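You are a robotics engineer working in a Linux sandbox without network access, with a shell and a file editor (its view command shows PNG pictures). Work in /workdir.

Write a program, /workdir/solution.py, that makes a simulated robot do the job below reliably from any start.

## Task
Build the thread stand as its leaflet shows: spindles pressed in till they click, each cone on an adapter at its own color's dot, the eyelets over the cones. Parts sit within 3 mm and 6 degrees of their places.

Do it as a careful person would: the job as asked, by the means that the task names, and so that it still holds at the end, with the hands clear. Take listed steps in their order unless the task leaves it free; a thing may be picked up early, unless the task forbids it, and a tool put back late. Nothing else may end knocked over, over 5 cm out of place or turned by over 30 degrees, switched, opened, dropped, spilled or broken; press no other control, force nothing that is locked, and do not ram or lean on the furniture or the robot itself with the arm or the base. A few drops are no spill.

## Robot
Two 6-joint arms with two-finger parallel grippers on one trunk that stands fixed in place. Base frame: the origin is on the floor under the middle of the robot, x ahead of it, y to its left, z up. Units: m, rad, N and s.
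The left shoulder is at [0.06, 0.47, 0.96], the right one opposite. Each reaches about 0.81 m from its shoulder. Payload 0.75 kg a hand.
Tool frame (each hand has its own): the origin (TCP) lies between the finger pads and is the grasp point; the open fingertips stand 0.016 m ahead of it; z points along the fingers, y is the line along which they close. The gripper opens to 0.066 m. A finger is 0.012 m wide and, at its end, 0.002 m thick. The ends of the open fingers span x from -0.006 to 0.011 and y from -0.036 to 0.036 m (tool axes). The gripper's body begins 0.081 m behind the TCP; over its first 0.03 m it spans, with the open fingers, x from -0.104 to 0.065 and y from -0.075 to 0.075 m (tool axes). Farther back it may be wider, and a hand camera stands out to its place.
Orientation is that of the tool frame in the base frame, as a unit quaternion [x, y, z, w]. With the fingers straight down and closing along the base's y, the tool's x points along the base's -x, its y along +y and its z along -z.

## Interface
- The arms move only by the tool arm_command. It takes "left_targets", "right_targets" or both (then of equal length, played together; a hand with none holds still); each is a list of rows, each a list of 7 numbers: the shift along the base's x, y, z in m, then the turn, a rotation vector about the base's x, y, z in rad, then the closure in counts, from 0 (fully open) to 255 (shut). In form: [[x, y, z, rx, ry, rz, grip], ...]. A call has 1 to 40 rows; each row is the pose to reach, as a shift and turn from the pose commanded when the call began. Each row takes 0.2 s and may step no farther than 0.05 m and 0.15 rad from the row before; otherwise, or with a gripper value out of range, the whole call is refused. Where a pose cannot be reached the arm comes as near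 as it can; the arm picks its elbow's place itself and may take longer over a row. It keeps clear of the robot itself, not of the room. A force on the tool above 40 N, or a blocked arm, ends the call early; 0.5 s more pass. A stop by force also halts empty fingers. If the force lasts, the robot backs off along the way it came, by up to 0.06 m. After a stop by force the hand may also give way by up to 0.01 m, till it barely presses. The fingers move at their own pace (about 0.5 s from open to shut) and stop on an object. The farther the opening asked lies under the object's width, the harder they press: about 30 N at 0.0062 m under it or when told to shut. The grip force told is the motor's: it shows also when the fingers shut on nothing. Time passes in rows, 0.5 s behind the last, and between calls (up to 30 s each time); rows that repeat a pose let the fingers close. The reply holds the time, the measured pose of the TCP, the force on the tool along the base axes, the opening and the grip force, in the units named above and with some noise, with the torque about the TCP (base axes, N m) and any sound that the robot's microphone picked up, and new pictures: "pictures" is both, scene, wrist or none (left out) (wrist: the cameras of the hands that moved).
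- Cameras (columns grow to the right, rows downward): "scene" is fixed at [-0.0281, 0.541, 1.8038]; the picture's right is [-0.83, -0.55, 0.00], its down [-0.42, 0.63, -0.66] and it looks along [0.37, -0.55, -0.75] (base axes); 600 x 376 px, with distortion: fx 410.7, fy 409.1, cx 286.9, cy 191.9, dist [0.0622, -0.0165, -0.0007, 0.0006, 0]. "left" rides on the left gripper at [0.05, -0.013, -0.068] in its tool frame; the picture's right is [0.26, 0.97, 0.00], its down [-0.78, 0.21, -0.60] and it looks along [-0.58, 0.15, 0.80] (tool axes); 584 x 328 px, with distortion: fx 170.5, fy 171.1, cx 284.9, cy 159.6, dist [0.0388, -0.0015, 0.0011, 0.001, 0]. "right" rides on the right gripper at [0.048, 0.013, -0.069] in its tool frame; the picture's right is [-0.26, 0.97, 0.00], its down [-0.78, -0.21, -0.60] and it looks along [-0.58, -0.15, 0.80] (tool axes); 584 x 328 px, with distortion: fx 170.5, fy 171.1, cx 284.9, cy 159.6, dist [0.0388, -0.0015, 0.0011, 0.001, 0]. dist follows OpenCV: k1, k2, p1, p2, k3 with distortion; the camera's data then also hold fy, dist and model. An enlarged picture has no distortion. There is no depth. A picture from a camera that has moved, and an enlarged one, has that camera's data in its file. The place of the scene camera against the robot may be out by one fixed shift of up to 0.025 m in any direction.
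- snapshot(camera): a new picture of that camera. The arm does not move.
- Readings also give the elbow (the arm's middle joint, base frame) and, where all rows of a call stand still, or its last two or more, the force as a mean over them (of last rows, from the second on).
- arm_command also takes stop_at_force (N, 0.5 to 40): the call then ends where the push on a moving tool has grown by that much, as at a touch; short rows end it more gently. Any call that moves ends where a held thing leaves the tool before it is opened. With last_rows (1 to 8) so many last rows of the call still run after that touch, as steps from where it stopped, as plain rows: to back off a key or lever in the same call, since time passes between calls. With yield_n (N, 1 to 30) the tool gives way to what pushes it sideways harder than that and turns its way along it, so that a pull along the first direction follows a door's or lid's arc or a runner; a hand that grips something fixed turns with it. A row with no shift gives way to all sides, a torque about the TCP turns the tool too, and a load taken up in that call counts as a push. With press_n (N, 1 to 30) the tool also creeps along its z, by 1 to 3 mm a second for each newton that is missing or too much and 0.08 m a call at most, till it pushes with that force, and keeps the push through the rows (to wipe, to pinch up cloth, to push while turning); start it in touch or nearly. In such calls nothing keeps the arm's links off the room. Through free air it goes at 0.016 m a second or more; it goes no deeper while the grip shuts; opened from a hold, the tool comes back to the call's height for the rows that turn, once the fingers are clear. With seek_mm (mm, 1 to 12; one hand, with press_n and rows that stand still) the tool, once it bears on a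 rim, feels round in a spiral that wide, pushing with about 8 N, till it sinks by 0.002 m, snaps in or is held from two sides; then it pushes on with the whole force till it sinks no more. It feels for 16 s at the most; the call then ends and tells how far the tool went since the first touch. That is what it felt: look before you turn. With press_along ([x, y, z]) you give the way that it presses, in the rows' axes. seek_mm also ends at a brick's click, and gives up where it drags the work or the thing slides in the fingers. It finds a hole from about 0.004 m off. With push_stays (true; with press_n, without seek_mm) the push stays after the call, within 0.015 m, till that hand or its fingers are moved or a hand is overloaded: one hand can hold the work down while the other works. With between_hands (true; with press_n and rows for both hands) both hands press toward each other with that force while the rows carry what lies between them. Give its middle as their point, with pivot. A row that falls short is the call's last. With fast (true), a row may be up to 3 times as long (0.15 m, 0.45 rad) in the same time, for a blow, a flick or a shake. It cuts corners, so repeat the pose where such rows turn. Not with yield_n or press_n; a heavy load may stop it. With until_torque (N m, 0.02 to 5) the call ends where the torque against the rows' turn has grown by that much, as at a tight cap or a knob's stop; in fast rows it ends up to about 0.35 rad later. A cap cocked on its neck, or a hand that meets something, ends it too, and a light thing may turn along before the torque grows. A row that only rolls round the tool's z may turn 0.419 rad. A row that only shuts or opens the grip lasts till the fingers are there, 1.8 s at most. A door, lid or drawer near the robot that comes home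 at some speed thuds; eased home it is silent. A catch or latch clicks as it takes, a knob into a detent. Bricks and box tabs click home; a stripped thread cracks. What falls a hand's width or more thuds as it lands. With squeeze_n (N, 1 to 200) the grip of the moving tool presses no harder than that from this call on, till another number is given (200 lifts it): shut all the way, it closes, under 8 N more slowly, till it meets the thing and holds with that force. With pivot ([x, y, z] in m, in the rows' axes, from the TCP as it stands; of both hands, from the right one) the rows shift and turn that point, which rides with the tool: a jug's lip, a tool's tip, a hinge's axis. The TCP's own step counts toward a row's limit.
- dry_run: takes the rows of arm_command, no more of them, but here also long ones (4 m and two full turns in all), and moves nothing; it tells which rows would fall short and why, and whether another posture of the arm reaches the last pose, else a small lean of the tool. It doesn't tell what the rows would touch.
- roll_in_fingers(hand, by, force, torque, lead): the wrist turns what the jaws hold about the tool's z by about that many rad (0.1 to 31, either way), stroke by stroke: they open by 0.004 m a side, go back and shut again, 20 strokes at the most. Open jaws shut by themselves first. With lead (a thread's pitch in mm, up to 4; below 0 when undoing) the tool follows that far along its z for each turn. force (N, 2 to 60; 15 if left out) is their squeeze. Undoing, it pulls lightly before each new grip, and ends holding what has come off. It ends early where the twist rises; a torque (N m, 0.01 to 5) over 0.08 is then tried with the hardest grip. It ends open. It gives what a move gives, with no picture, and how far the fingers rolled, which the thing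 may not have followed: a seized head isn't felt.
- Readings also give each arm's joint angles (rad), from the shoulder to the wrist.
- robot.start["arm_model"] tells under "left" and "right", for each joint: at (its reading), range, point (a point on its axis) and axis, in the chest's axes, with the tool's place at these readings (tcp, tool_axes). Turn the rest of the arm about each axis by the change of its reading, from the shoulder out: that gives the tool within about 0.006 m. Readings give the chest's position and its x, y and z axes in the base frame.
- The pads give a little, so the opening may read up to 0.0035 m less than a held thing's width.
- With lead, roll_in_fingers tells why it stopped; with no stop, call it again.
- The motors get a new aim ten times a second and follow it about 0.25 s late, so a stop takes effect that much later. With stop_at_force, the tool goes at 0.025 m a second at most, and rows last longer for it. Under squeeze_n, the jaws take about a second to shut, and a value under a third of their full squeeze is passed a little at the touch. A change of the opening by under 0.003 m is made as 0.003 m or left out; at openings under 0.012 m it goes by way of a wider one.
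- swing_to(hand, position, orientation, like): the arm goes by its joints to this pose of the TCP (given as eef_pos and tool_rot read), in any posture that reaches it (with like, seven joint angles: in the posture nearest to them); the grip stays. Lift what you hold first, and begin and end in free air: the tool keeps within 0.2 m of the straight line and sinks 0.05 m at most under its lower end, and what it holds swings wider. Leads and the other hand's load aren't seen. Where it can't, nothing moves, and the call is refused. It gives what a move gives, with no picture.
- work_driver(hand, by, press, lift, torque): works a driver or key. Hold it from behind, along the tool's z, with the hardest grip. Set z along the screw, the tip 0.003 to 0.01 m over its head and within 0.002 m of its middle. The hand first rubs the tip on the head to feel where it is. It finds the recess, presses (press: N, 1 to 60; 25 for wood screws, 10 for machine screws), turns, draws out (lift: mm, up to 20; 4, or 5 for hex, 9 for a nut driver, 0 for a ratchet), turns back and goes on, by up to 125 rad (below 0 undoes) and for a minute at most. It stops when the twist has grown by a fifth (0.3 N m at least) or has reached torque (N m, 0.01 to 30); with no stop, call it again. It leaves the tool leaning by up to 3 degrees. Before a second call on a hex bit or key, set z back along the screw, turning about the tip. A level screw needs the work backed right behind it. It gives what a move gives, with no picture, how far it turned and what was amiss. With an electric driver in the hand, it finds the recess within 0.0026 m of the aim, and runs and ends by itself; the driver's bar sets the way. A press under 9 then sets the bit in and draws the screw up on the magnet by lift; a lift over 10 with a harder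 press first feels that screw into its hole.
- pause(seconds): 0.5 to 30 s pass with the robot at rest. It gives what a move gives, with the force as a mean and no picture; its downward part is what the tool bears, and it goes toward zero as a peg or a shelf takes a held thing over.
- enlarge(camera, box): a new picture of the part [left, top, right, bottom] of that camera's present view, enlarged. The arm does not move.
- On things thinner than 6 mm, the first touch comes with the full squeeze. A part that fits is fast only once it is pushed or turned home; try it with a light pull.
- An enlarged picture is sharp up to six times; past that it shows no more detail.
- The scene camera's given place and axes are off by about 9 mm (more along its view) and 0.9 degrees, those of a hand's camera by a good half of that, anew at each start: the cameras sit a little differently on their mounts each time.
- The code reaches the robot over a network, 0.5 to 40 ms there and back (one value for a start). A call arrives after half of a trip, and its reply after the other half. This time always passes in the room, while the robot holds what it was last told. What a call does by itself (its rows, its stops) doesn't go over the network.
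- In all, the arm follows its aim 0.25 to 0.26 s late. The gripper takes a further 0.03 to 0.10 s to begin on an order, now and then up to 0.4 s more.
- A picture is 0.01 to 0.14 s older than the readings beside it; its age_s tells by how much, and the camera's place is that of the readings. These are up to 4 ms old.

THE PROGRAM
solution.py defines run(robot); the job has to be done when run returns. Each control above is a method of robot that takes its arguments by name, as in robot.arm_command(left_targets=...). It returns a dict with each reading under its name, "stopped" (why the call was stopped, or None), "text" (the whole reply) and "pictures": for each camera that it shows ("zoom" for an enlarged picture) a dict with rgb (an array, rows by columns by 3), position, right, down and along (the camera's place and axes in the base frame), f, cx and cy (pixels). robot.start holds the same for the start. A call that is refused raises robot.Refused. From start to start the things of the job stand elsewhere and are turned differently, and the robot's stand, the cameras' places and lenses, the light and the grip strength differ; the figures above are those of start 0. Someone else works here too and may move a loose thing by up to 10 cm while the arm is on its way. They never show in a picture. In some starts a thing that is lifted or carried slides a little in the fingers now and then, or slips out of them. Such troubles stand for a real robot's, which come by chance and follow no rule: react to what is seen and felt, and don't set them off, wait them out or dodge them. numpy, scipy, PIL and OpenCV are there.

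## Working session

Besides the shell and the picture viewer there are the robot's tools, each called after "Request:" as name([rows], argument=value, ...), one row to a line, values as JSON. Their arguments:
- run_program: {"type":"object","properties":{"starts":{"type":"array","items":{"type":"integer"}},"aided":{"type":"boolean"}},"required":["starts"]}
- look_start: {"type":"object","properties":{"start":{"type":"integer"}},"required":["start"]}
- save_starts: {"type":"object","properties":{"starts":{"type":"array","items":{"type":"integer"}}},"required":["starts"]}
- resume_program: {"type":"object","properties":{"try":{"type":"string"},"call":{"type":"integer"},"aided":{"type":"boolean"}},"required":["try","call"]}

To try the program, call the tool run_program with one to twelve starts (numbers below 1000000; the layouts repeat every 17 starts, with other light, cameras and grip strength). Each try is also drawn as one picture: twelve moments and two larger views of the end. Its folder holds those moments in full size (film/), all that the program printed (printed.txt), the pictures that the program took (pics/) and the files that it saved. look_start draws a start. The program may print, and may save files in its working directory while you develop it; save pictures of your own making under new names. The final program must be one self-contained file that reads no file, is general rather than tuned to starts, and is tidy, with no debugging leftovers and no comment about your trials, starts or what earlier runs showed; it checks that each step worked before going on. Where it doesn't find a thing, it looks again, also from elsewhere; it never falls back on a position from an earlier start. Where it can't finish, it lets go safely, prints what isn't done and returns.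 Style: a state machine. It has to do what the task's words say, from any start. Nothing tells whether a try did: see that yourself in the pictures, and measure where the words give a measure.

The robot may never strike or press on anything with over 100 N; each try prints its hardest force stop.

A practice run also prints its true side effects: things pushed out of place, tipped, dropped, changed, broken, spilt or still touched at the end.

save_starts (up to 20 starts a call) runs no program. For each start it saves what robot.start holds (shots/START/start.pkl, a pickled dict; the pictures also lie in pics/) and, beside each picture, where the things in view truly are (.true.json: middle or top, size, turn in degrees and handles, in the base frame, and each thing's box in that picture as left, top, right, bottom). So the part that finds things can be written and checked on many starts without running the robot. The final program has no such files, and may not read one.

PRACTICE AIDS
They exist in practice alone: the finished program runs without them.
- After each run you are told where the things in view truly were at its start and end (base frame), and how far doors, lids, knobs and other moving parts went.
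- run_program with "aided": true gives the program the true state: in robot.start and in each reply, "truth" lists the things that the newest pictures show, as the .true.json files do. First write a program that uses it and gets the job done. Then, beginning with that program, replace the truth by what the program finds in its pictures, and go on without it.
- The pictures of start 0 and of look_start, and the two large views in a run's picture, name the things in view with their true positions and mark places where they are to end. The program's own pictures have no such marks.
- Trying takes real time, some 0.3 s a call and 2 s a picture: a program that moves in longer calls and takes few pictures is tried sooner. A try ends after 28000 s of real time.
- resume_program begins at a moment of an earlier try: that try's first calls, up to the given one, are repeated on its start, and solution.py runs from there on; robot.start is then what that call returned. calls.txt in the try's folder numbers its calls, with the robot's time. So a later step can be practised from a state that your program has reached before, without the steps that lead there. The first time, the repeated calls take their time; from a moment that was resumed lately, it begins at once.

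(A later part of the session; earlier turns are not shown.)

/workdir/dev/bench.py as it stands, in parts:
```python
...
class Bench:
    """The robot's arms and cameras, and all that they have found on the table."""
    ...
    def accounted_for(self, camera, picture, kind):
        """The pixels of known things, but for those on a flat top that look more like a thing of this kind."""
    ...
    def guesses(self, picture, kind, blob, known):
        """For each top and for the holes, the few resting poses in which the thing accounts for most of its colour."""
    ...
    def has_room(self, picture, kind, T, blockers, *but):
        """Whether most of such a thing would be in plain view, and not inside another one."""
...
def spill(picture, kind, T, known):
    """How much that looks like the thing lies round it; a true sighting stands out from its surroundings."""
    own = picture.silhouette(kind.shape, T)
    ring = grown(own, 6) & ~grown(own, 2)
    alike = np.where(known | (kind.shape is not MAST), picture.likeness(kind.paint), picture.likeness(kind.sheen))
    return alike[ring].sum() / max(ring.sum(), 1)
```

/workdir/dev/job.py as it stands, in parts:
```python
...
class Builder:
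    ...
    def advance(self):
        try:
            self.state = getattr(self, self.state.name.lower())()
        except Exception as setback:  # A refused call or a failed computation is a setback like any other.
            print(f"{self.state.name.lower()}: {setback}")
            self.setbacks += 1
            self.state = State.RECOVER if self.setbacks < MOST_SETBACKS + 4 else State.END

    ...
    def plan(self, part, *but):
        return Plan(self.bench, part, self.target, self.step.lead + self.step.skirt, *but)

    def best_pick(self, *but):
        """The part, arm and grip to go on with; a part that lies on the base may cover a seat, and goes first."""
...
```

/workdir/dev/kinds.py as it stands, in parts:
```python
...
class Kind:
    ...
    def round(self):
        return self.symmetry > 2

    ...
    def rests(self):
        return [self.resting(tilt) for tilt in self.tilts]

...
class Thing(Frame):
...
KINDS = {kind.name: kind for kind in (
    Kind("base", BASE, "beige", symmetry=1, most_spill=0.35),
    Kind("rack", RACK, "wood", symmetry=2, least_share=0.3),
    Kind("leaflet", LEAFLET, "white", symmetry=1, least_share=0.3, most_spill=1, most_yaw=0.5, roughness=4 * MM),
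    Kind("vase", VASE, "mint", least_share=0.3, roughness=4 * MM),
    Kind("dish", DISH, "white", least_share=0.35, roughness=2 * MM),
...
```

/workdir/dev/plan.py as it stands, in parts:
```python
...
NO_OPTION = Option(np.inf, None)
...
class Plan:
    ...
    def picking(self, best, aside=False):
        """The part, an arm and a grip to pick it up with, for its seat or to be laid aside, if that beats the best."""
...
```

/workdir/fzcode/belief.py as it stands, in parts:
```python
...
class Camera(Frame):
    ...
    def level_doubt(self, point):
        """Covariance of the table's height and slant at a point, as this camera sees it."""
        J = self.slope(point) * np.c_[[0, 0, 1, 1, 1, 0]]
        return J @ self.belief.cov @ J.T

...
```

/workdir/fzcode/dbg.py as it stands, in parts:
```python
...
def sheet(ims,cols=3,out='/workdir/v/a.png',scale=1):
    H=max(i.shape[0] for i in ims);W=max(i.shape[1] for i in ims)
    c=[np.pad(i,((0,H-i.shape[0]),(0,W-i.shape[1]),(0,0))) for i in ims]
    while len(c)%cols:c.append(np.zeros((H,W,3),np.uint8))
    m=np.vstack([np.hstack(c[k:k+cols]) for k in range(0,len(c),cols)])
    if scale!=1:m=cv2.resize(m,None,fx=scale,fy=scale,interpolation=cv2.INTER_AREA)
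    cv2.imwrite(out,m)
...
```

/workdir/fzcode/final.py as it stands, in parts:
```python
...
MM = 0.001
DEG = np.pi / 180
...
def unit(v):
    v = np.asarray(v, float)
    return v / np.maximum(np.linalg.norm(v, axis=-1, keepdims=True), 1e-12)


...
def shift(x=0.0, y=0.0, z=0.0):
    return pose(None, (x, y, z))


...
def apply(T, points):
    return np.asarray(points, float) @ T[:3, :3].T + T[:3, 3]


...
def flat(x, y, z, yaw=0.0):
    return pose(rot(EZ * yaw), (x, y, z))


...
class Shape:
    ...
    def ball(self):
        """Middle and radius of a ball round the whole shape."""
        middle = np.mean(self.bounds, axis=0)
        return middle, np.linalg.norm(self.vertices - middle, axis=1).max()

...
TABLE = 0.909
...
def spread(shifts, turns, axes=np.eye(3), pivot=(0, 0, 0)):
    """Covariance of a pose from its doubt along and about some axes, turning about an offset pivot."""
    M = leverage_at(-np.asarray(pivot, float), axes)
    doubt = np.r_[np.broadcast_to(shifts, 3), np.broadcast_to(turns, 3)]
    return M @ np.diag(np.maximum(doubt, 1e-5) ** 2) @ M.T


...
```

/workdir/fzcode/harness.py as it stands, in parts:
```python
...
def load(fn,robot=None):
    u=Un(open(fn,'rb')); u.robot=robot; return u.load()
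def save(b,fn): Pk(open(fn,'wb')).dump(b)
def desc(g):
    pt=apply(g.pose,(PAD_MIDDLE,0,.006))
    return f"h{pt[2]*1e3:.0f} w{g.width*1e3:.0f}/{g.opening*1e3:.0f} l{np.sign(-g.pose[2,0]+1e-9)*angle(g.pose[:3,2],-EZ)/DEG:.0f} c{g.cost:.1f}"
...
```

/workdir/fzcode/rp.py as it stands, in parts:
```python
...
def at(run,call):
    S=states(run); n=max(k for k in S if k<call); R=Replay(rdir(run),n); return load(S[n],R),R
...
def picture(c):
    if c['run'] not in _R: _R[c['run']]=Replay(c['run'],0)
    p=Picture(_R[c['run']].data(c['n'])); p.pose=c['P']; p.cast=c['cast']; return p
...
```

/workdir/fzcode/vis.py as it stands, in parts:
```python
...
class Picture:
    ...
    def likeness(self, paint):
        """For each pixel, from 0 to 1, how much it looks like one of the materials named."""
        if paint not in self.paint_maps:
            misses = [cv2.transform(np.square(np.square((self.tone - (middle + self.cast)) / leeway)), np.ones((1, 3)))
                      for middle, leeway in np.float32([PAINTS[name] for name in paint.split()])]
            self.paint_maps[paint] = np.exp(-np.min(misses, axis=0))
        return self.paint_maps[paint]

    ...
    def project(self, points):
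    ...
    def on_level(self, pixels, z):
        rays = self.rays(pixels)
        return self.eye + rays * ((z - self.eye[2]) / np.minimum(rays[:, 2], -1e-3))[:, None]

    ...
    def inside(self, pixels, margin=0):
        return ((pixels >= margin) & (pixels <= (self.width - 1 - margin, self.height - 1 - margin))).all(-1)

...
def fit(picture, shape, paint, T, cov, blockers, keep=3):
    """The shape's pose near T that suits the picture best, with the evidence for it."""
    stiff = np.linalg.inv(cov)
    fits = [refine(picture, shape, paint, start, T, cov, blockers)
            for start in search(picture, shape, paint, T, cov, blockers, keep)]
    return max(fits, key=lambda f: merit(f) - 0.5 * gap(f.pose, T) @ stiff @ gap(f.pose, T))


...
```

View /workdir/v/a.png

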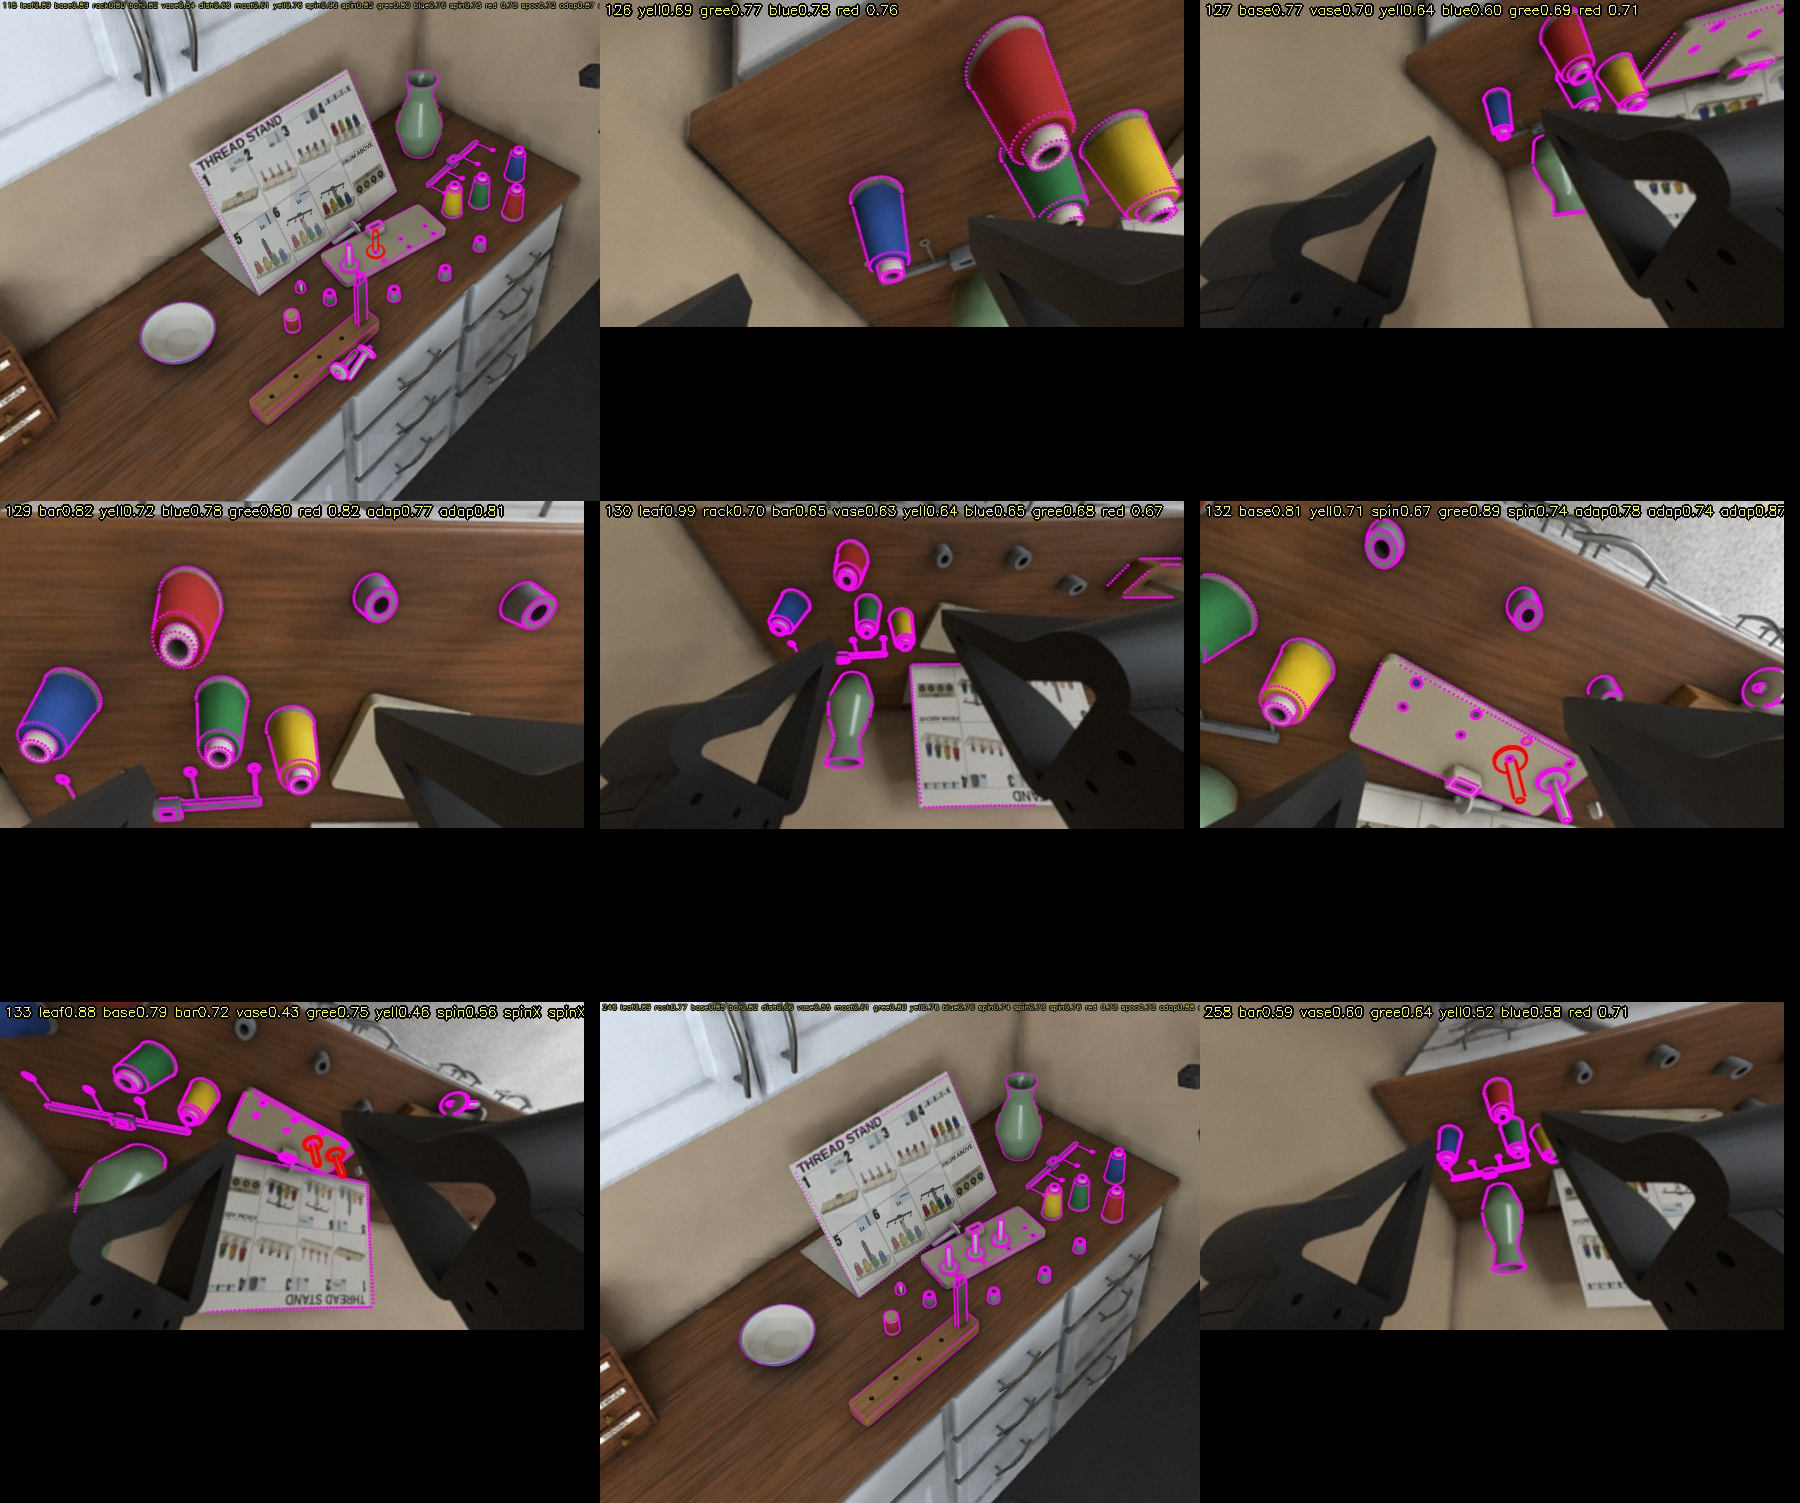

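```bash
cd /workdir/dev; cat pano.py; cat dbg.py; cat > y1.py <<'E'
from rp import *
import bench as bm
B,R=at('042_start426',int(sys.argv[1]))
b=B.bench
L0=Bench.look_on_table; E0=Bench.explain
def explain(s,camera,picture,kind,blob,known):
    r=E0(s,camera,picture,kind,blob,known)
    if kind.name=='spindle':
        m=np.argwhere(blob).mean(0)[::-1]; P=picture.on_level(m,TABLE+.012)[0]
        print('blob',R.n,camera.name,blob.sum(),P,bool(r[0]))
        if np.linalg.norm(P[:2]-(0.621,-0.136))<.05:
            blockers=s.blockers(camera)
            for T in s.guesses(picture,kind,blob,known):
                room=s.has_room(picture,kind,T,blockers); sp=spill(picture,kind,T,known)
                doubt = kind.doubt(T, 0.002 + 0.06 * kind.shape.ball[1]) + camera.level_doubt(T[:3, 3])
                f=fit(picture,kind.shape,kind.paint,T,doubt,blockers,2)
                print('   ',apply(T,kind.shape.ball[0])*1e3,T[:3,2],room,round(sp,2),'fit',round(f.share,2),round(f.cover,2),round(spill(picture,kind,f.pose,known),2),s.has_room(picture,kind,f.pose,blockers),apply(f.pose,kind.shape.ball[0])*1e3)
    return r
def lot(s,camera,picture,kind):
    if kind.name=='spindle':
        known=s.accounted_for(camera,picture,kind); px=picture.project(np.array([[0.621,-0.136,0.922]]))[0].astype(int)
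        print('look',R.n,camera.name,px,picture.width,picture.height)
        if picture.inside(px[None],10)[0]:
            im=np.ascontiguousarray(picture.rgb[...,::-1]).copy() if hasattr(picture,'rgb') else None
            lk=(picture.likeness('white')*255).astype(np.uint8); ov=np.dstack([lk,lk,lk]); ov[known]=ov[known]//2+np.array([0,0,100],np.uint8)
            x,y=px; sl=np.s_[max(y-90,0):y+90,max(x-120,0):x+120]
            OUT.append(cv2.resize(im[sl],None,fx=2.5,fy=2.5)); OUT.append(cv2.resize(ov[sl],None,fx=2.5,fy=2.5))
    return L0(s,camera,picture,kind)
OUT=[]
Bench.explain=explain; Bench.look_on_table=lot
try: B.advance()
except Diverged as e: print(e)
if OUT: sheet(OUT,2)
E
grep -n "class Picture" -A45 vis.py | head -90; python y1.py 115
```

```text
"""replay the first panorama of unaided runs"""
from harness import *
import json
def pics(r): return sorted((f for f in glob.glob(f'/workdir/runs/{r}/pics/*.png') if '/000_' not in f),key=lambda f:int(f.split('/')[-1].split('_')[0]))
def data(f): return dict(json.load(open(f[:-4]+'.json')),rgb=cv2.imread(f)[...,::-1])
class R:
    def __init__(s,fs): s.q=list(fs)
    def snapshot(s,camera,box=None): d=data(s.q.pop(0)); return {'pictures':{camera:d,'zoom':d}}
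    enlarge=snapshot
if __name__=='__main__':
  ims=[]
  for r,st in zip(sys.argv[1::2],sys.argv[2::2]):
    P=pics(r); B=load(f'/workdir/runs/{st}/st/0006_SURVEY.pkl',R(P[4:11])); b=B.bench
    p=b.panorama(); print(r,'front',round(b.front,3),'wall',round(b.wall,3)); b.study(b.overview,p)
    print([(t.kind.name,t.middle.round(3).tolist(),round(float(t.quality),2),round(t.pose[2,2],1)) for t in b.things if t.middle[1]<-.35])
    p.pose=b.overview.pose; ims.append(cv2.resize(draw(p,[t.solid for t in b.things]),(950,600)))
  sheet(ims,2)
from vis import *
import pickle
def draw(pic,items,k=1,blockers=(),im=None,col=(255,0,255)):
    if im is None: im=cv2.resize(pic.rgb[...,::-1],None,fx=k,fy=k,interpolation=cv2.INTER_CUBIC)
    for shape,T in items:
        for u in outline(pic,shape,T,blockers).pixels:
            cv2.circle(im,(int(((u[0]+.5)*k-.5)*16),int(((u[1]+.5)*k-.5)*16)),12,col,-1,cv2.LINE_AA,4)
    return im
def sheet(ims,cols=3,out='/workdir/v/a.png',scale=1):
    H=max(i.shape[0] for i in ims);W=max(i.shape[1] for i in ims)
    c=[np.pad(i,((0,H-i.shape[0]),(0,W-i.shape[1]),(0,0))) for i in ims]
    while len(c)%cols:c.append(np.zeros((H,W,3),np.uint8))
    m=np.vstack([np.hstack(c[k:k+cols]) for k in range(0,len(c),cols)])
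    if scale!=1:m=cv2.resize(m,None,fx=scale,fy=scale,interpolation=cv2.INTER_AREA)
    cv2.imwrite(out,m)
def label(im,t):
    cv2.putText(im,t,(4,14),0,.45,(0,0,0),3); cv2.putText(im,t,(4,14),0,.45,(0,255,255),1); return im
def mmdeg(d): return np.round(np.asarray(d)*[1e3,1e3,1e3,57.3,57.3,57.3],1)
19:class Picture:
20-    """One picture with its lens; `pose` is where its camera is taken to be."""
21-
22-    def __init__(self, data):
23-        self.rgb = np.ascontiguousarray(data["rgb"])
24-        self.height, self.width = self.rgb.shape[:2]
25-        self.f = np.array([data["f"], data.get("fy", data["f"])], float)
26-        self.centre = np.array([data["cx"], data["cy"]], float) - 0.5
27-        self.dist = np.asarray(data.get("dist", np.zeros(5)), float)
28-        u, _, vt = np.linalg.svd(np.c_[data["right"], data["down"], data["along"]])
29-        self.pose = pose(u @ vt, data["position"])
30-        self.cast = np.float32([0.75, 0.0, 4.2])
31-        self.edge_maps, self.paint_maps = {}, {}
32-
33-    @property
34-    def eye(self):
35-        return self.pose[:3, 3]
36-
37-    @cached_property
38-    def light(self):
39-        """The picture in linear light, where a blurred edge keeps its true place."""
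40-        return cv2.GaussianBlur((self.rgb.astype(np.float32) / 255) ** GAMMA, (0, 0), 0.8)
41-
42-    @cached_property
43-    def tone(self):
44-        """Warmth, hue and lightness of each pixel."""
45-        red, green, blue = np.moveaxis(np.log(cv2.GaussianBlur(self.rgb.astype(np.float32), (0, 0), 0.8) + 4), 2, 0)
46-        return np.dstack([red - blue, red + blue - 2 * green, green])
47-
48-    def table_tone(self):
49-        """The tone of the table's top, if enough of it shows."""
50-        tone, (x, y) = self.tone[::4, ::4], self.footprint(4)
51-        bare = (x > 0.3) & (x < 0.7) & (np.abs(y) < 0.6) & (tone[..., 0] > 0.5) & (np.abs(tone[..., 1]) < 0.1)
52-        return np.median(tone[bare], axis=0) if bare.mean() > 0.03 else None
53-
54-    def likeness(self, paint):
55-        """For each pixel, from 0 to 1, how much it looks like one of the materials named."""
56-        if paint not in self.paint_maps:
57-            misses = [cv2.transform(np.square(np.square((self.tone - (middle + self.cast)) / leeway)), np.ones((1, 3)))
58-                      for middle, leeway in np.float32([PAINTS[name] for name in paint.split()])]
59-            self.paint_maps[paint] = np.exp(-np.min(misses, axis=0))
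60-        return self.paint_maps[paint]
61-
62-    def silhouette(self, shape, T):
63-        mask = np.zeros((self.height, self.width), np.uint8)
64-        for corners in shape.corners:
look 115 scene [656 442] 1132 945
blob 115 scene 345 [ 0.62 -0.14  0.92] False
    [ 614.33 -125.91  935.86] [ 0.4   0.65 -0.64] True 0.54 fit 0.59 0.94 0.54 True [ 618.22 -128.32  933.16]
    [ 623.88 -138.75  921.93] [ 0.13  0.97 -0.21] True 0.53 fit 0.77 0.93 0.53 True [ 626.62 -136.57  921.1 ]
    [ 617.79 -130.85  929.07] [ 0.27  0.86 -0.44] True 0.49 fit 0.72 0.93 0.53 True [ 624.34 -134.64  924.34]
    [ 620.84 -130.02  928.8 ] [-0.09 -0.99  0.07] True 0.56 fit 0.44 0.89 0.57 True [ 623.3  -129.58  927.45]
    [ 614.34 -123.03  938.94] [-0.44 -0.69  0.57] True 0.55 fit 0.38 0.86 0.58 True [ 616.21 -117.04  938.82]
    [ 617.01 -124.12  934.98] [-0.25 -0.91  0.34] True 0.56 fit 0.46 0.68 0.64 True [ 616.73 -112.9   935.68]
    [ 625.75 -137.01  921.93] [-0.03 -0.98 -0.21] True 0.59 fit 0.5 0.9 0.65 True [ 626.96 -131.66  922.34]
    [ 618.23 -130.58  928.8 ] [-0.05  1.    0.07] True 0.54 fit 0.55 0.82 0.56 True [ 621.67 -129.12  928.39]
    [ 606.39 -117.27  947.07] [ 0.26  0.86 -0.44] True 0.5 fit 0.66 0.91 0.55 True [ 609.14 -121.76  946.18]
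    [ 600.86 -110.7   953.86] [ 0.39  0.66 -0.64] True 0.51 fit 0.56 0.92 0.54 True [ 605.5  -115.37  951.28]
    [ 610.39 -115.83  946.8 ] [-0.22 -0.97  0.07] True 0.54 fit 0.4 0.89 0.82 True [ 620.   -113.27  948.86]
    [ 611.19 -126.44  939.93] [ 0.09  0.97 -0.21] True 0.54 fit 0.71 0.91 0.55 True [ 614.25 -123.96  938.83]
    [ 601.73 -108.51  956.94] [-0.46 -0.68  0.57] True 0.55 fit 0.38 0.87 0.56 True [ 604.75 -106.7   956.77]
    [ 613.38 -124.32  939.93] [-0.03 -0.98 -0.21] True 0.59 fit 0.33 0.93 0.63 True [ 619.26 -122.71  938.22]
    [ 605.78 -117.77  946.8 ] [-0.05  1.    0.07] True 0.54 fit 0.41 0.86 0.56 True [ 608.41 -118.33  947.69]
    [ 604.49 -112.34  952.98] [-0.25 -0.91  0.34] True 0.57 fit 0.38 0.92 0.57 True [ 610.48 -109.53  951.89]
look 118 left [146 330] 584 327
blob 118 left 2857 [0.35 0.12 0.92] False
look 119 left [191 178] 584 328
blob 119 left 803 [0.35 0.1  0.92] False
look 121 left [276 307] 584 327
blob 121 left 2023 [ 0.35 -0.04  0.92] False
look 122 left [271 159] 584 328
blob 122 left 453 [ 0.35 -0.04  0.92] False
look 126 right [767 144] 584 327
look 127 right [552  66] 584 328
look 129 right [467 315] 584 327
blob 129 right 4335 [ 0.35 -0.36  0.92] False
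look 130 right [385 160] 584 328
blob 130 right 2006 [ 0.35 -0.21  0.92] False
look 132 right [279 300] 584 327
blob 132 right 4173 [ 0.35 -0.11  0.92] False
look 133 right [296 163] 584 328
blob 133 right 1848 [ 0.35 -0.05  0.92] False
```

```bash
cd /workdir/dev; cat > y2.py <<'E'
from harness import *
from dg import worst
for f in ['0134_PICK','0238_PICK']:
    B=load(f'/workdir/runs/042_start426/st/{f}.pkl'); b=B.bench; k=KINDS['spindle']
    z=unit(np.array([.13,.97,-.21])); yaw=np.arctan2(z[1],z[0]); T=flat(0,0,0,yaw)@k.rests[0]; print(T[:3,2])
    T=shift(*(np.array([.6266,-.1366,0])-apply(T,k.shape.ball[0])*(1,1,0)))@T
    t=Thing(b.belief,k,T,spread(MM,DEG)); t.quality=.7; b.things.append(t); B.step=B.due
    t0=time.time(); o=B.plan(t).picking(NO_OPTION); print(f,o.cost,o.choice and (o.choice[1].side,desc(o.choice[2])),time.time()-t0)
    c=B.best_pick(); print('best',c and (c[0].middle,c[1].side,desc(c[2])))
    save(B,f'/tmp/{f}.pkl')
E
python y2.py; python dg.py /tmp/0134_PICK.pkl /tmp/0238_PICK.pkl | cut -c1-420; grep -n "LEAFLET" -A6 shapes.py | head -30
```

```text
[ 0.13  0.97 -0.21]
0134_PICK inf None 1.5441553592681885
best (array([0.38, 0.09, 0.92]), 'left', 'h2 w4/18 l90 c2.6')
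[ 0.13  0.97 -0.21]
0238_PICK inf None 1.3591461181640625
best None
/tmp/0134_PICK.pkl [0.38 0.09 0.92] [-0.15  0.97 -0.21] front 0.348
   left 737 ['h17 w11/19 l90 c2.3 roll-0 e0.3 on3 0.0 ', 'h17 w11/19 l90 c2.3 roll-15 e1.0 on3 0.0 ', 'h17 w11/19 l90 c2.3 roll-44 e1.0 on3 0.0 ', 'h17 w11/21 l-90 c4.8 roll0 e0.0 on3 0.0 ']
   right 79 ['h2 w4/12 l90 c3.2 roll-12 e0.2 on2 0.0 ', 'h2 w4/12 l90 c3.5 roll-12 e0.2 on2 0.0 ', 'h2 w4/12 l90 c3.8 roll-12 e0.2 on2 0.0 ', 'h2 w4/12 l90 c3.8 roll-12 e0.6 on2 0.0 ']
/tmp/0134_PICK.pkl [0.4  0.11 0.92] [ 0.23 -0.95 -0.21] front 0.348
   left 429 ['h2 w4/12 l90 c3.2 roll-12 e0.2 on3 0.0 ', 'h2 w4/12 l90 c3.5 roll-12 e0.2 on3 0.0 ', 'h2 w4/12 l90 c3.8 roll-12 e0.2 on3 0.0 ', 'h2 w4/12 l90 c3.8 roll-12 e0.2 on3 0.0 ']
   right 148 ['h2 w4/12 l90 c3.8 roll-12 e0.3 on2 0.0 ', 'h2 w4/12 l90 c3.8 roll-12 e0.3 on2 0.0 ', 'h2 w4/12 l90 c4.3 roll-12 e0.4 on2 0.0 ', 'h2 w4/12 l90 c5.0 roll-12 e0.3 on2 0.0 ']
/tmp/0134_PICK.pkl [ 0.63 -0.14  0.92] [ 0.13  0.97 -0.21] front 0.348
   left 0 []
   right 95 ['h38 w11/21 l135 c2.7 roll-15 e0.7 on5 -3.7 base/F0', 'h22 w11/21 l120 c2.8 roll-29 e0.1 on4 -4.6 base/F0', 'h39 w11/21 l120 c2.8 roll-29 e0.1 on3 -4.6 base/F0', 'h23 w11/21 l-105 c3.4 roll29 e4.1 on2 -4.9 base/F0']
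/tmp/0238_PICK.pkl [ 0.63 -0.14  0.92] [ 0.13  0.97 -0.21] front 0.348
   left 0 []
   right 95 ['h22 w11/21 l120 c2.8 roll-29 e0.1 on3 -5.9 spindle/P0', 'h38 w11/21 l135 c2.7 roll-15 e0.7 on8 -5.9 spindle/P1', 'h48 w11/21 l-135 c4.3 roll15 e3.1 on8 -6.0 base/F0', 'h24 w11/19 l120 c2.7 roll-29 e0.1 on3 -6.6 spindle/P0']
253:LEAFLET, VASE = leaflet_shape(), turned_shape(5.0, (36, 0), (55, 65), (47, 110), (25, 155), (35, 201))
254-DISH, SPOOL = turned_shape(5.0, (32, 0), (58, 18), (70, 42)), turned_shape(2.0, (14, 0), (14, 42))
255-THIMBLE = turned_shape(1.5, (10, 0), (8, 18), (5, 22))
256-LINK = Shape(grain=15.0).frustum(45, -40, 45, 320)
257-PALM = {side: palm_shape(side) for side in ("left", "right")}
```

View /workdir/v/a.png

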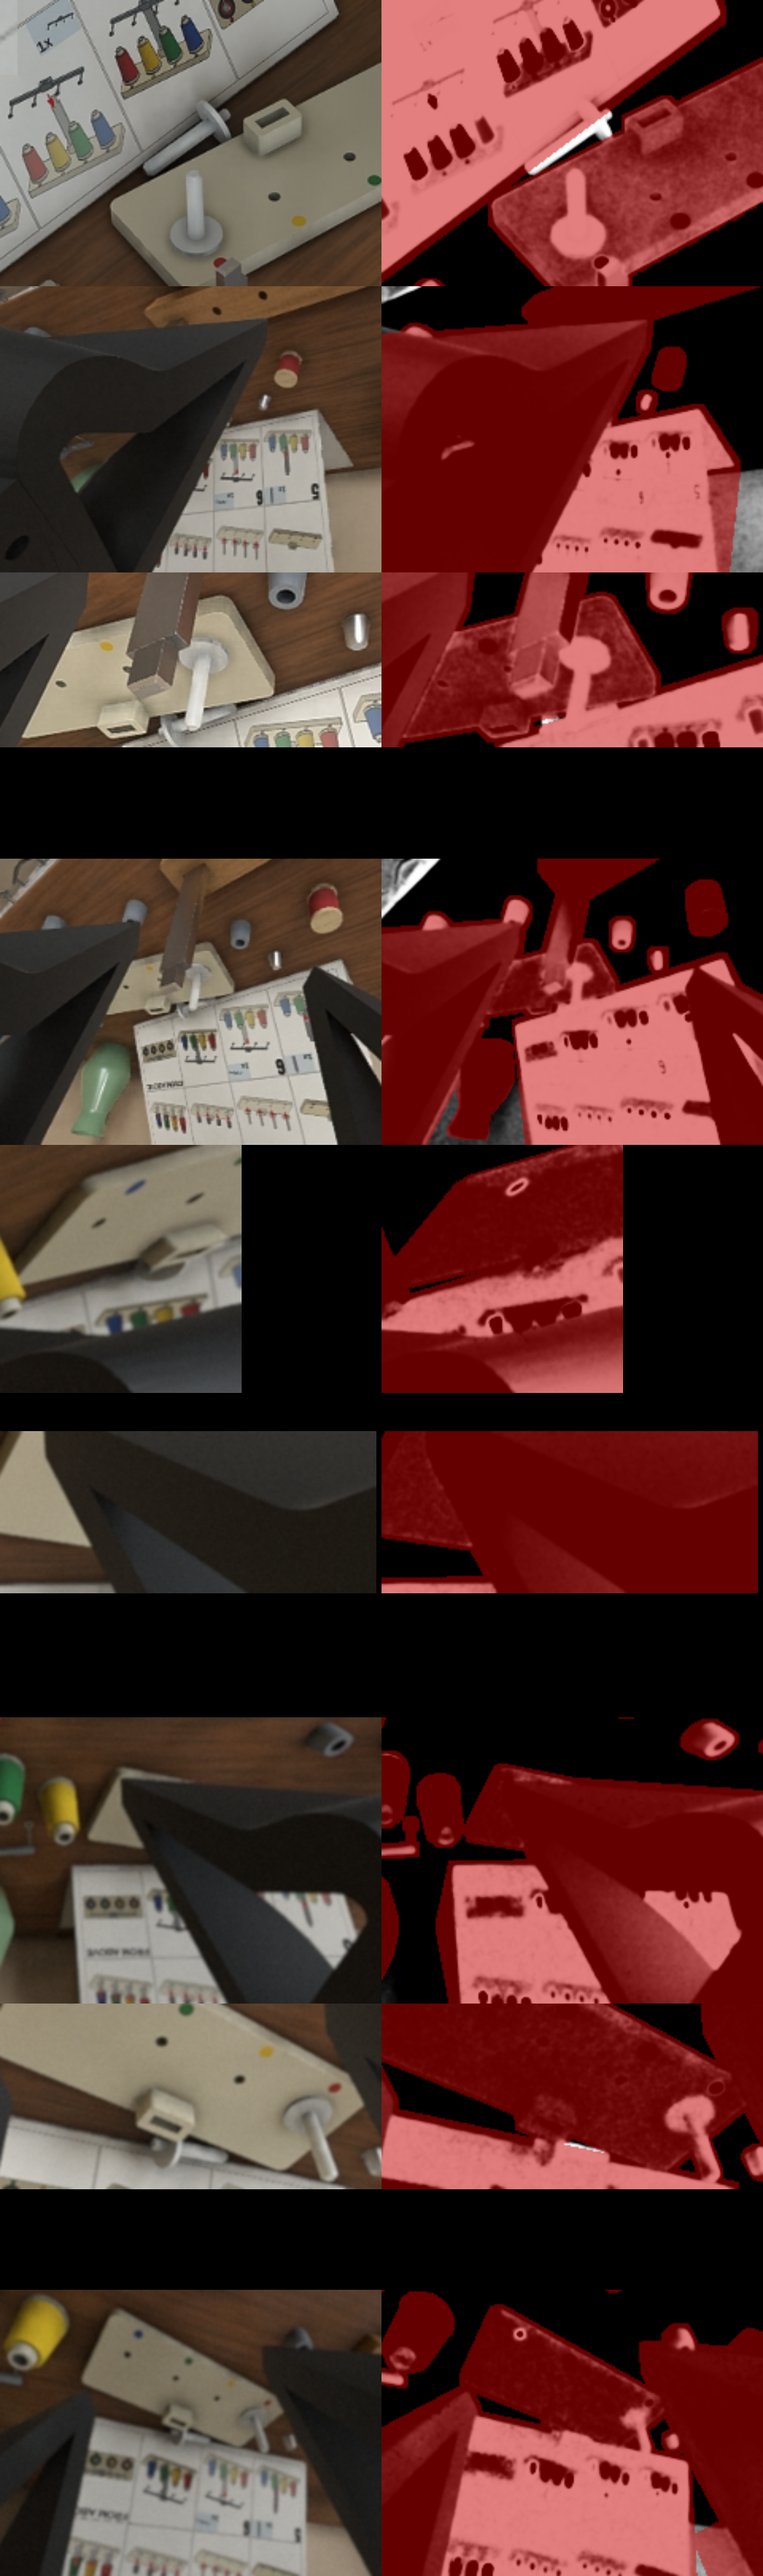

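```bash
cd /workdir/dev; python lg.py 042_start412 500 700; python lg.py 042_start414 520 700; python lg.py 042_start415 570 760
```

```text
/workdir/runs/042_start412 
501 PICK bar R:h19 w32/42 l30 c3.5 t0 xrbar | 510 SET_D xrbar
516 PICK bar R:h19 w32/42 l-30 c3.3 t0 | 525 LINE_ s28.6/1.3 28.5/1.3 18.5/0.6 20.0/0.8 20.6/1.0 22.0/0.6 16.8/0.7 9.7/0.5 | 543 PRESS P5:0.4 -0.1/2.7 !! press_home: the bar does not go on
547 RECOV xsleaf | 555 SET_D
562 PICK bar R:h19 w32/42 l-30 c3.3 t0 xrbar | 572 LINE_ s29.0/1.3 29.1/1.3 20.2/2.0 20.6/0.3 16.6/0.8 9.9/0.9 | 586 PRESS P5:-0.2 0.4/3.0 s1.2/0.5 | 594 CHECK -1.0/0.1 | 595 FINIS
/workdir/runs/042_start414 
574 RECOV | 583 LINE_ s48.0/2.6 48.1/1.3 34.9/0.8 35.9/1.4 35.2/0.3 30.1/0.4 24.9/1.1 | 598 PRESS P6:0.1 0.1/1.1 | 606 CHECK -0.5/0.1
607 PICK bar R:h19 w32/42 l30 c3.4 t0 xrbar | 616 LINE_ xrbar s30.7/3.4 30.6/3.2 20.9/0.8 19.7/1.6 20.1/1.0 21.2/0.4 15.9/0.8 10.2/0.9 | 633 PRESS P5:0.1 -0.3/2.1 s1.2/0.9 | 641 CHECK 0.1/0.3 | 642 FINIS
/workdir/runs/042_start415  | 575 CHECK -1.5/0.3
576 PICK bar R:h19 w32/42 l30 c3.5 t0 xrbar | 585 LINE_ s28.2/3.5 27.3/2.3 xrmast 18.6/5.2 xsmast s18.5/5.4 xrmast 18.3/6.3 -2.5/15.7 -0.5/13.5 17.7/13.5 <602 right hand out of reach, approached as far as the arm can: row 1 (row > 17.4/20.0 17.1/19.3 s18.1/18.2 15.6/20.2 15.2/19.4 10.9/20.2 8.3/19.3 7.3/21.5 6.3/21.7 -8.7/21.0 -15.7/18.8 -20.9/18.1 -26.4/17.0 !! line_up: the bar cannot be brought over its seat
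626 RECOV | 634 SET_D xrbar
640 PICK bar R:h19 w32/42 l30 c3.5 t0 xrbar | 649 LINE_ s30.0/5.7 30.4/6.2 21.2/0.9 20.0/0.9 20.4/1.2 22.2/2.6 23.7/1.0 18.3/1.1 12.2/1.0 | 668 PRESS P5:-0.1 1.5/2.5 s0.8/0.0 | 676 CHECK 0.3/0.2 | 677 FINIS
```

```bash
cd /workdir/dev; cat arm.py; python lg.py 042_start426 70 110
```

```text
from belief import *

# ---------------------------------------------------------------- arms

STIFFNESS = np.array([110, 250, 235, 50, 80, 12])
# How far each joint gives to gravity for each metre that upper arm, forearm and hand reach out from it.
DROOP = np.array([(0, 52, 0, 0, 0, 0), (0, 37, 29, 0, 0, 0), (0, 11, 17, 43, 27, 0)]) * 1e-3
# How far each joint trails its aim when it bears no load.
FRICTION = np.array([5.2, 1.7, 2.6, 2.4, 0.8, 3.9]) * 1e-3
OFFSET_DOUBT = np.array([1.3, 1.1, 1.6, 2.8, 2.2, 3.3]) * DEG
OFFSET_DRIFT = np.array([0.15, 0.2, 0.25, 0.5, 0.5, 0.5]) * DEG
AIM_DOUBT = 0.004
# How far each joint is drawn back before a stroke, so that it has got going when it arrives.
RUN_UP = np.array([8, 10, 12, 15, 15, 15]) * 1e-3
JOINT_SIGNS = {"left": np.array([-1, 1, 1, -1, 1, -1]), "right": np.ones(6)}
COUNTS_PER_M, SHUT, EMPTY = 3876, 255, 0.4 * MM


class Arm(Frame):
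    """The true tool frame of one arm: its joint readings, corrected by learnt offsets."""

    def __init__(self, belief, robot, side):
        self.robot, self.side, self.offset = robot, side, np.zeros(6)
        self.read(robot.start)
        reach = jacobian(side, self.joints, self.reading[:3, 3])[:3] / (9 * MM)
        super().__init__(belief, np.eye(4), np.linalg.inv(np.diag(OFFSET_DOUBT ** -2) + reach.T @ reach))
        self.stickiness, self.servo_doubt = np.ones(6), np.tile(np.diag([AIM_DOUBT, 0.3]) ** 2, (6, 1, 1))
        self.aim, self.trim, self.strokes = self.aim_for(self.posture), np.zeros(6), 0
        self.closure, self.load, self.grip, self.clicked = 0, None, None, False
        self.camera = Camera(belief, robot, side, self)

    def read(self, reply):
        """The joint angles are told more coarsely than the tool's position, so they only give its turn."""
        turned = tool_at(self.side, np.delete(reply[self.side + "_joint angles"], 2) * JOINT_SIGNS[self.side])
        self.reading = pose(turned[:3, :3], reply[self.side + "_eef_pos"])
        self.joints, self.width = joints_for(self.side, self.reading), reply[self.side + "_grip_width"]
        self.camera_error = None

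    def creep_to(self, told):
        """Follow the tool by the pose that comes with a picture, which is off by a small shift at each posture."""
        if self.camera_error is None:
            self.camera_error = told[:3, 3] - self.reading[:3, 3]
        self.joints = joints_for(self.side, shift(*-self.camera_error) @ told)

    def nudge(self, d):
        self.offset = self.offset + d

    @property
    def posture(self):
        return self.joints + self.offset

    @property
    def pose(self):
        return tool_at(self.side, self.posture)

    def slope(self, point):
        J = np.zeros((6, len(self.belief.cov)))
        J[:, self.index] = jacobian(self.side, self.posture, point)
        return J

    def body(self, q=None):
        """The (shape, pose) pairs of hand and arm, as they are or at a posture."""
        points, _, tool = chain(self.side, self.posture if q is None else q)
        links = [(LINK, along(points[k + 1] - points[k], points[k])) for k in (1, 2)]
        return [(fingers(self.width), tool), (PALM[self.side], tool)] + links

    def slip_doubt(self, times=1):
        """Covariance of how the load may slide and swing between the pads in one carry, or so many times as far."""
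        slide, squeeze = 2 * MM * times, min(times, 2)
        return spread((slide, 0.6 * MM * squeeze, slide), np.array([1.5 * squeeze, 4 * times, 1.5 * squeeze]) * DEG,
                      pivot=-self.load.local[:3, 3])

    def aim_for(self, q, heading=0):
        """What to ask of the soft joints so that they come to the true posture q, turning the way of `heading`."""
        points, axes, tool = chain(self.side, q)
        links = np.diff(np.r_[points[1:4], [tool[:3, 3]]], axis=0)
        droop = (DROOP * (np.cross(links, EZ) @ axes.T)).sum(0)
        return q - self.offset + droop + heading * self.stickiness * (FRICTION + np.abs(droop) / 2)

    def learn_servo(self, q, heading):
        """Correct each joint's aim and friction by how far it stopped short of q."""
        trail = (self.aim_for(q, heading) - self.aim_for(q)) / self.stickiness
        H = np.c_[np.abs(heading), trail]
        link = np.einsum("jab,jb->ja", self.servo_doubt, H)
        gain = link / ((link * H).sum(1, keepdims=True) + 0.0012 ** 2)
        self.servo_doubt -= gain[:, :, None] * link[:, None, :]
        shortfall = (q - self.posture).clip(-0.015, 0.015)
        self.aim = self.aim - gain[:, 0] * shortfall
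        self.stickiness = (self.stickiness + gain[:, 1] * shortfall).clip(0.4, 2.5)

    def command(self, aims):
        """Play the aims with the present closure; tells whether they ran to their end."""
        before, start = self.joints, tool_at(self.side, self.aim)
        rows = [[*map(float, gap(tool_at(self.side, q), start)), self.closure] for q in aims]
        reply = self.robot.arm_command(**{self.side + "_targets": rows}, pictures="none")
        self.aim = aims[-1]
        self.read(reply)
        self.clicked |= any(line.startswith("heard") and ("snap" in line or "click" in line)
                            for line in reply["text"].splitlines())
        travelled = np.abs(self.joints - before).sum() + 0.02
        self.loosen(np.diag(OFFSET_DRIFT ** 2) * travelled / 2)
        self.servo_doubt += np.diag([0.003, 0.05]) ** 2 * min(travelled, 1)
        if self.load:
            self.load.loosen(self.slip_doubt() * min(travelled, 1))
        if reply["stopped"]:
            self.aim = self.aim_for(self.posture)
            self.servo_doubt[:, 0, 0] += AIM_DOUBT ** 2
        return not reply["stopped"]

    def send(self, aims):
        aims = spaced(self.side, [self.aim, *aims], 0.045, 0.14)
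        return all(self.command(aims[k:k + 40]) for k in range(0, len(aims), 40))

    def leading(self, postures):
        """The aims that take the joints through closely spaced postures, and the way each joint last turns."""
        aims, last, heading = [], self.posture, np.zeros(6)
        for q in postures:
            moves = np.abs(q - last) > 0.001
            heading, last = np.where(moves, np.sign(q - last), heading), np.where(moves, q, last)
            aims.append(self.aim_for(q, heading))
        return aims, heading

    def follow(self, postures, free=True):
        """Go through the postures and rest at the last; `free` says that nothing is touched there."""
        aims, heading = self.leading(postures)
        arrived = self.send(aims + 2 * aims[-1:] + [self.aim_for(postures[-1])])
        if free and arrived:
            self.learn_servo(postures[-1], heading)
        return arrived

    def glide(self, T, step=0.012, free=True):
        """Take the true tool to T in a straight line."""
        return self.follow(line_of_postures(self.side, self.pose, T, step), free)

    def travel(self, way):
        self.trim, self.strokes = np.zeros(6), 0
        return self.follow(spaced(self.side, way, 0.03, 0.1))

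    def come_down(self, T):
        """Come straight down to T. Such strokes repeat closely, so each one trims the aim of the next."""
        postures = line_of_postures(self.side, shift(z=0.009) @ T, T, 0.002)
        top, end = postures[0], postures[-1]
        heading = np.where(end - top < -0.0004, -1, 1)
        drawn = [self.aim_for(top, -heading)] + 2 * [self.aim_for(top - heading * RUN_UP, -heading)]
        stroke = [self.aim_for(q, heading) for q in (top, *postures, end, end)]
        arrived = self.send(np.array(drawn + stroke) + self.trim)
        self.strokes += 1
        self.trim = self.trim + (0.35 + 0.55 / self.strokes ** 2) * (end - self.posture).clip(-0.02, 0.02)
        return arrived

    def sink(self, depth):
        """Carry the last stroke on, with no joint turning back."""
        step = joints_for(self.side, shift(z=-depth) @ self.pose) - self.posture
        return self.send(self.aim + np.outer((1 / 3, 2 / 3, 1, 1), step))

    def push(self, q, point, force):
        """Aim so far past the posture q that a point of the hand bears on what it touches with just this force."""
        J = jacobian(self.side, q, point)
        heading = np.sign(np.linalg.solve(J, np.r_[force, 0, 0, 0]))
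        return self.send(np.linspace(self.aim, self.aim_for(q, heading) + force @ J[:3] / STIFFNESS, 4)[[1, 2, 3, 3]])

    def relax(self):
        """Stop bearing on anything."""
        return self.send([self.aim_for(self.posture)])

    def open_to(self, width):
        self.closure = int(np.clip((OPEN - width) * COUNTS_PER_M, 0, SHUT))
        self.command(2 * [self.aim])


def spaced(side, postures, shift_step, turn_step):
    """The postures after the first, with as many between them as keep the tool's steps within bounds."""
    out = []
    for a, b in zip(postures, postures[1:]):
        for n in range(1, 200):
            qs = np.linspace(a, b, n + 1)
            tools = [tool_at(side, q) for q in qs]
            steps = np.array([gap(T, S) for T, S in zip(tools[1:], tools)]).reshape(-1, 2, 3)
            if (np.linalg.norm(steps, axis=2) < (shift_step, turn_step)).all():
                break
        out += list(qs[1:])
    return out


def line_of_postures(side, start, end, step):
    d = gap(end, start)
    n = int(max(np.linalg.norm(d[:3]), np.linalg.norm(d[3:]) * 0.2) / step) + 1
    return joints_for(side, np.array([moved(start, d * k / n) for k in range(1, n + 1)]))
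/workdir/runs/042_start426  | 74 CHECK 0.2/0.1
75 PICK spindle L:h2 w4/18 l90 c2.3 t102 | 85 HAND_ xlspin R:h40 w11/25 l30 c1.0 t59 xrspin xrspin | 99 LINE_ <100 stopped in row 27 (right hand): the held thing left the tool; the comm> !! line_up: the right hand was stopped on its way
100 RECOV | 102 CHECK xrspin xrspin 5.5/0.0 xsspin s5.5/0.0 xrspin xrspin 5.5/0.0 xsspin s5.5/0.0 !! check_seat: the spindle is not to be seen on its seat
108 RECOV
108 SURVE xsspin xlspin xlspin xrspin xrspin xrspin
```

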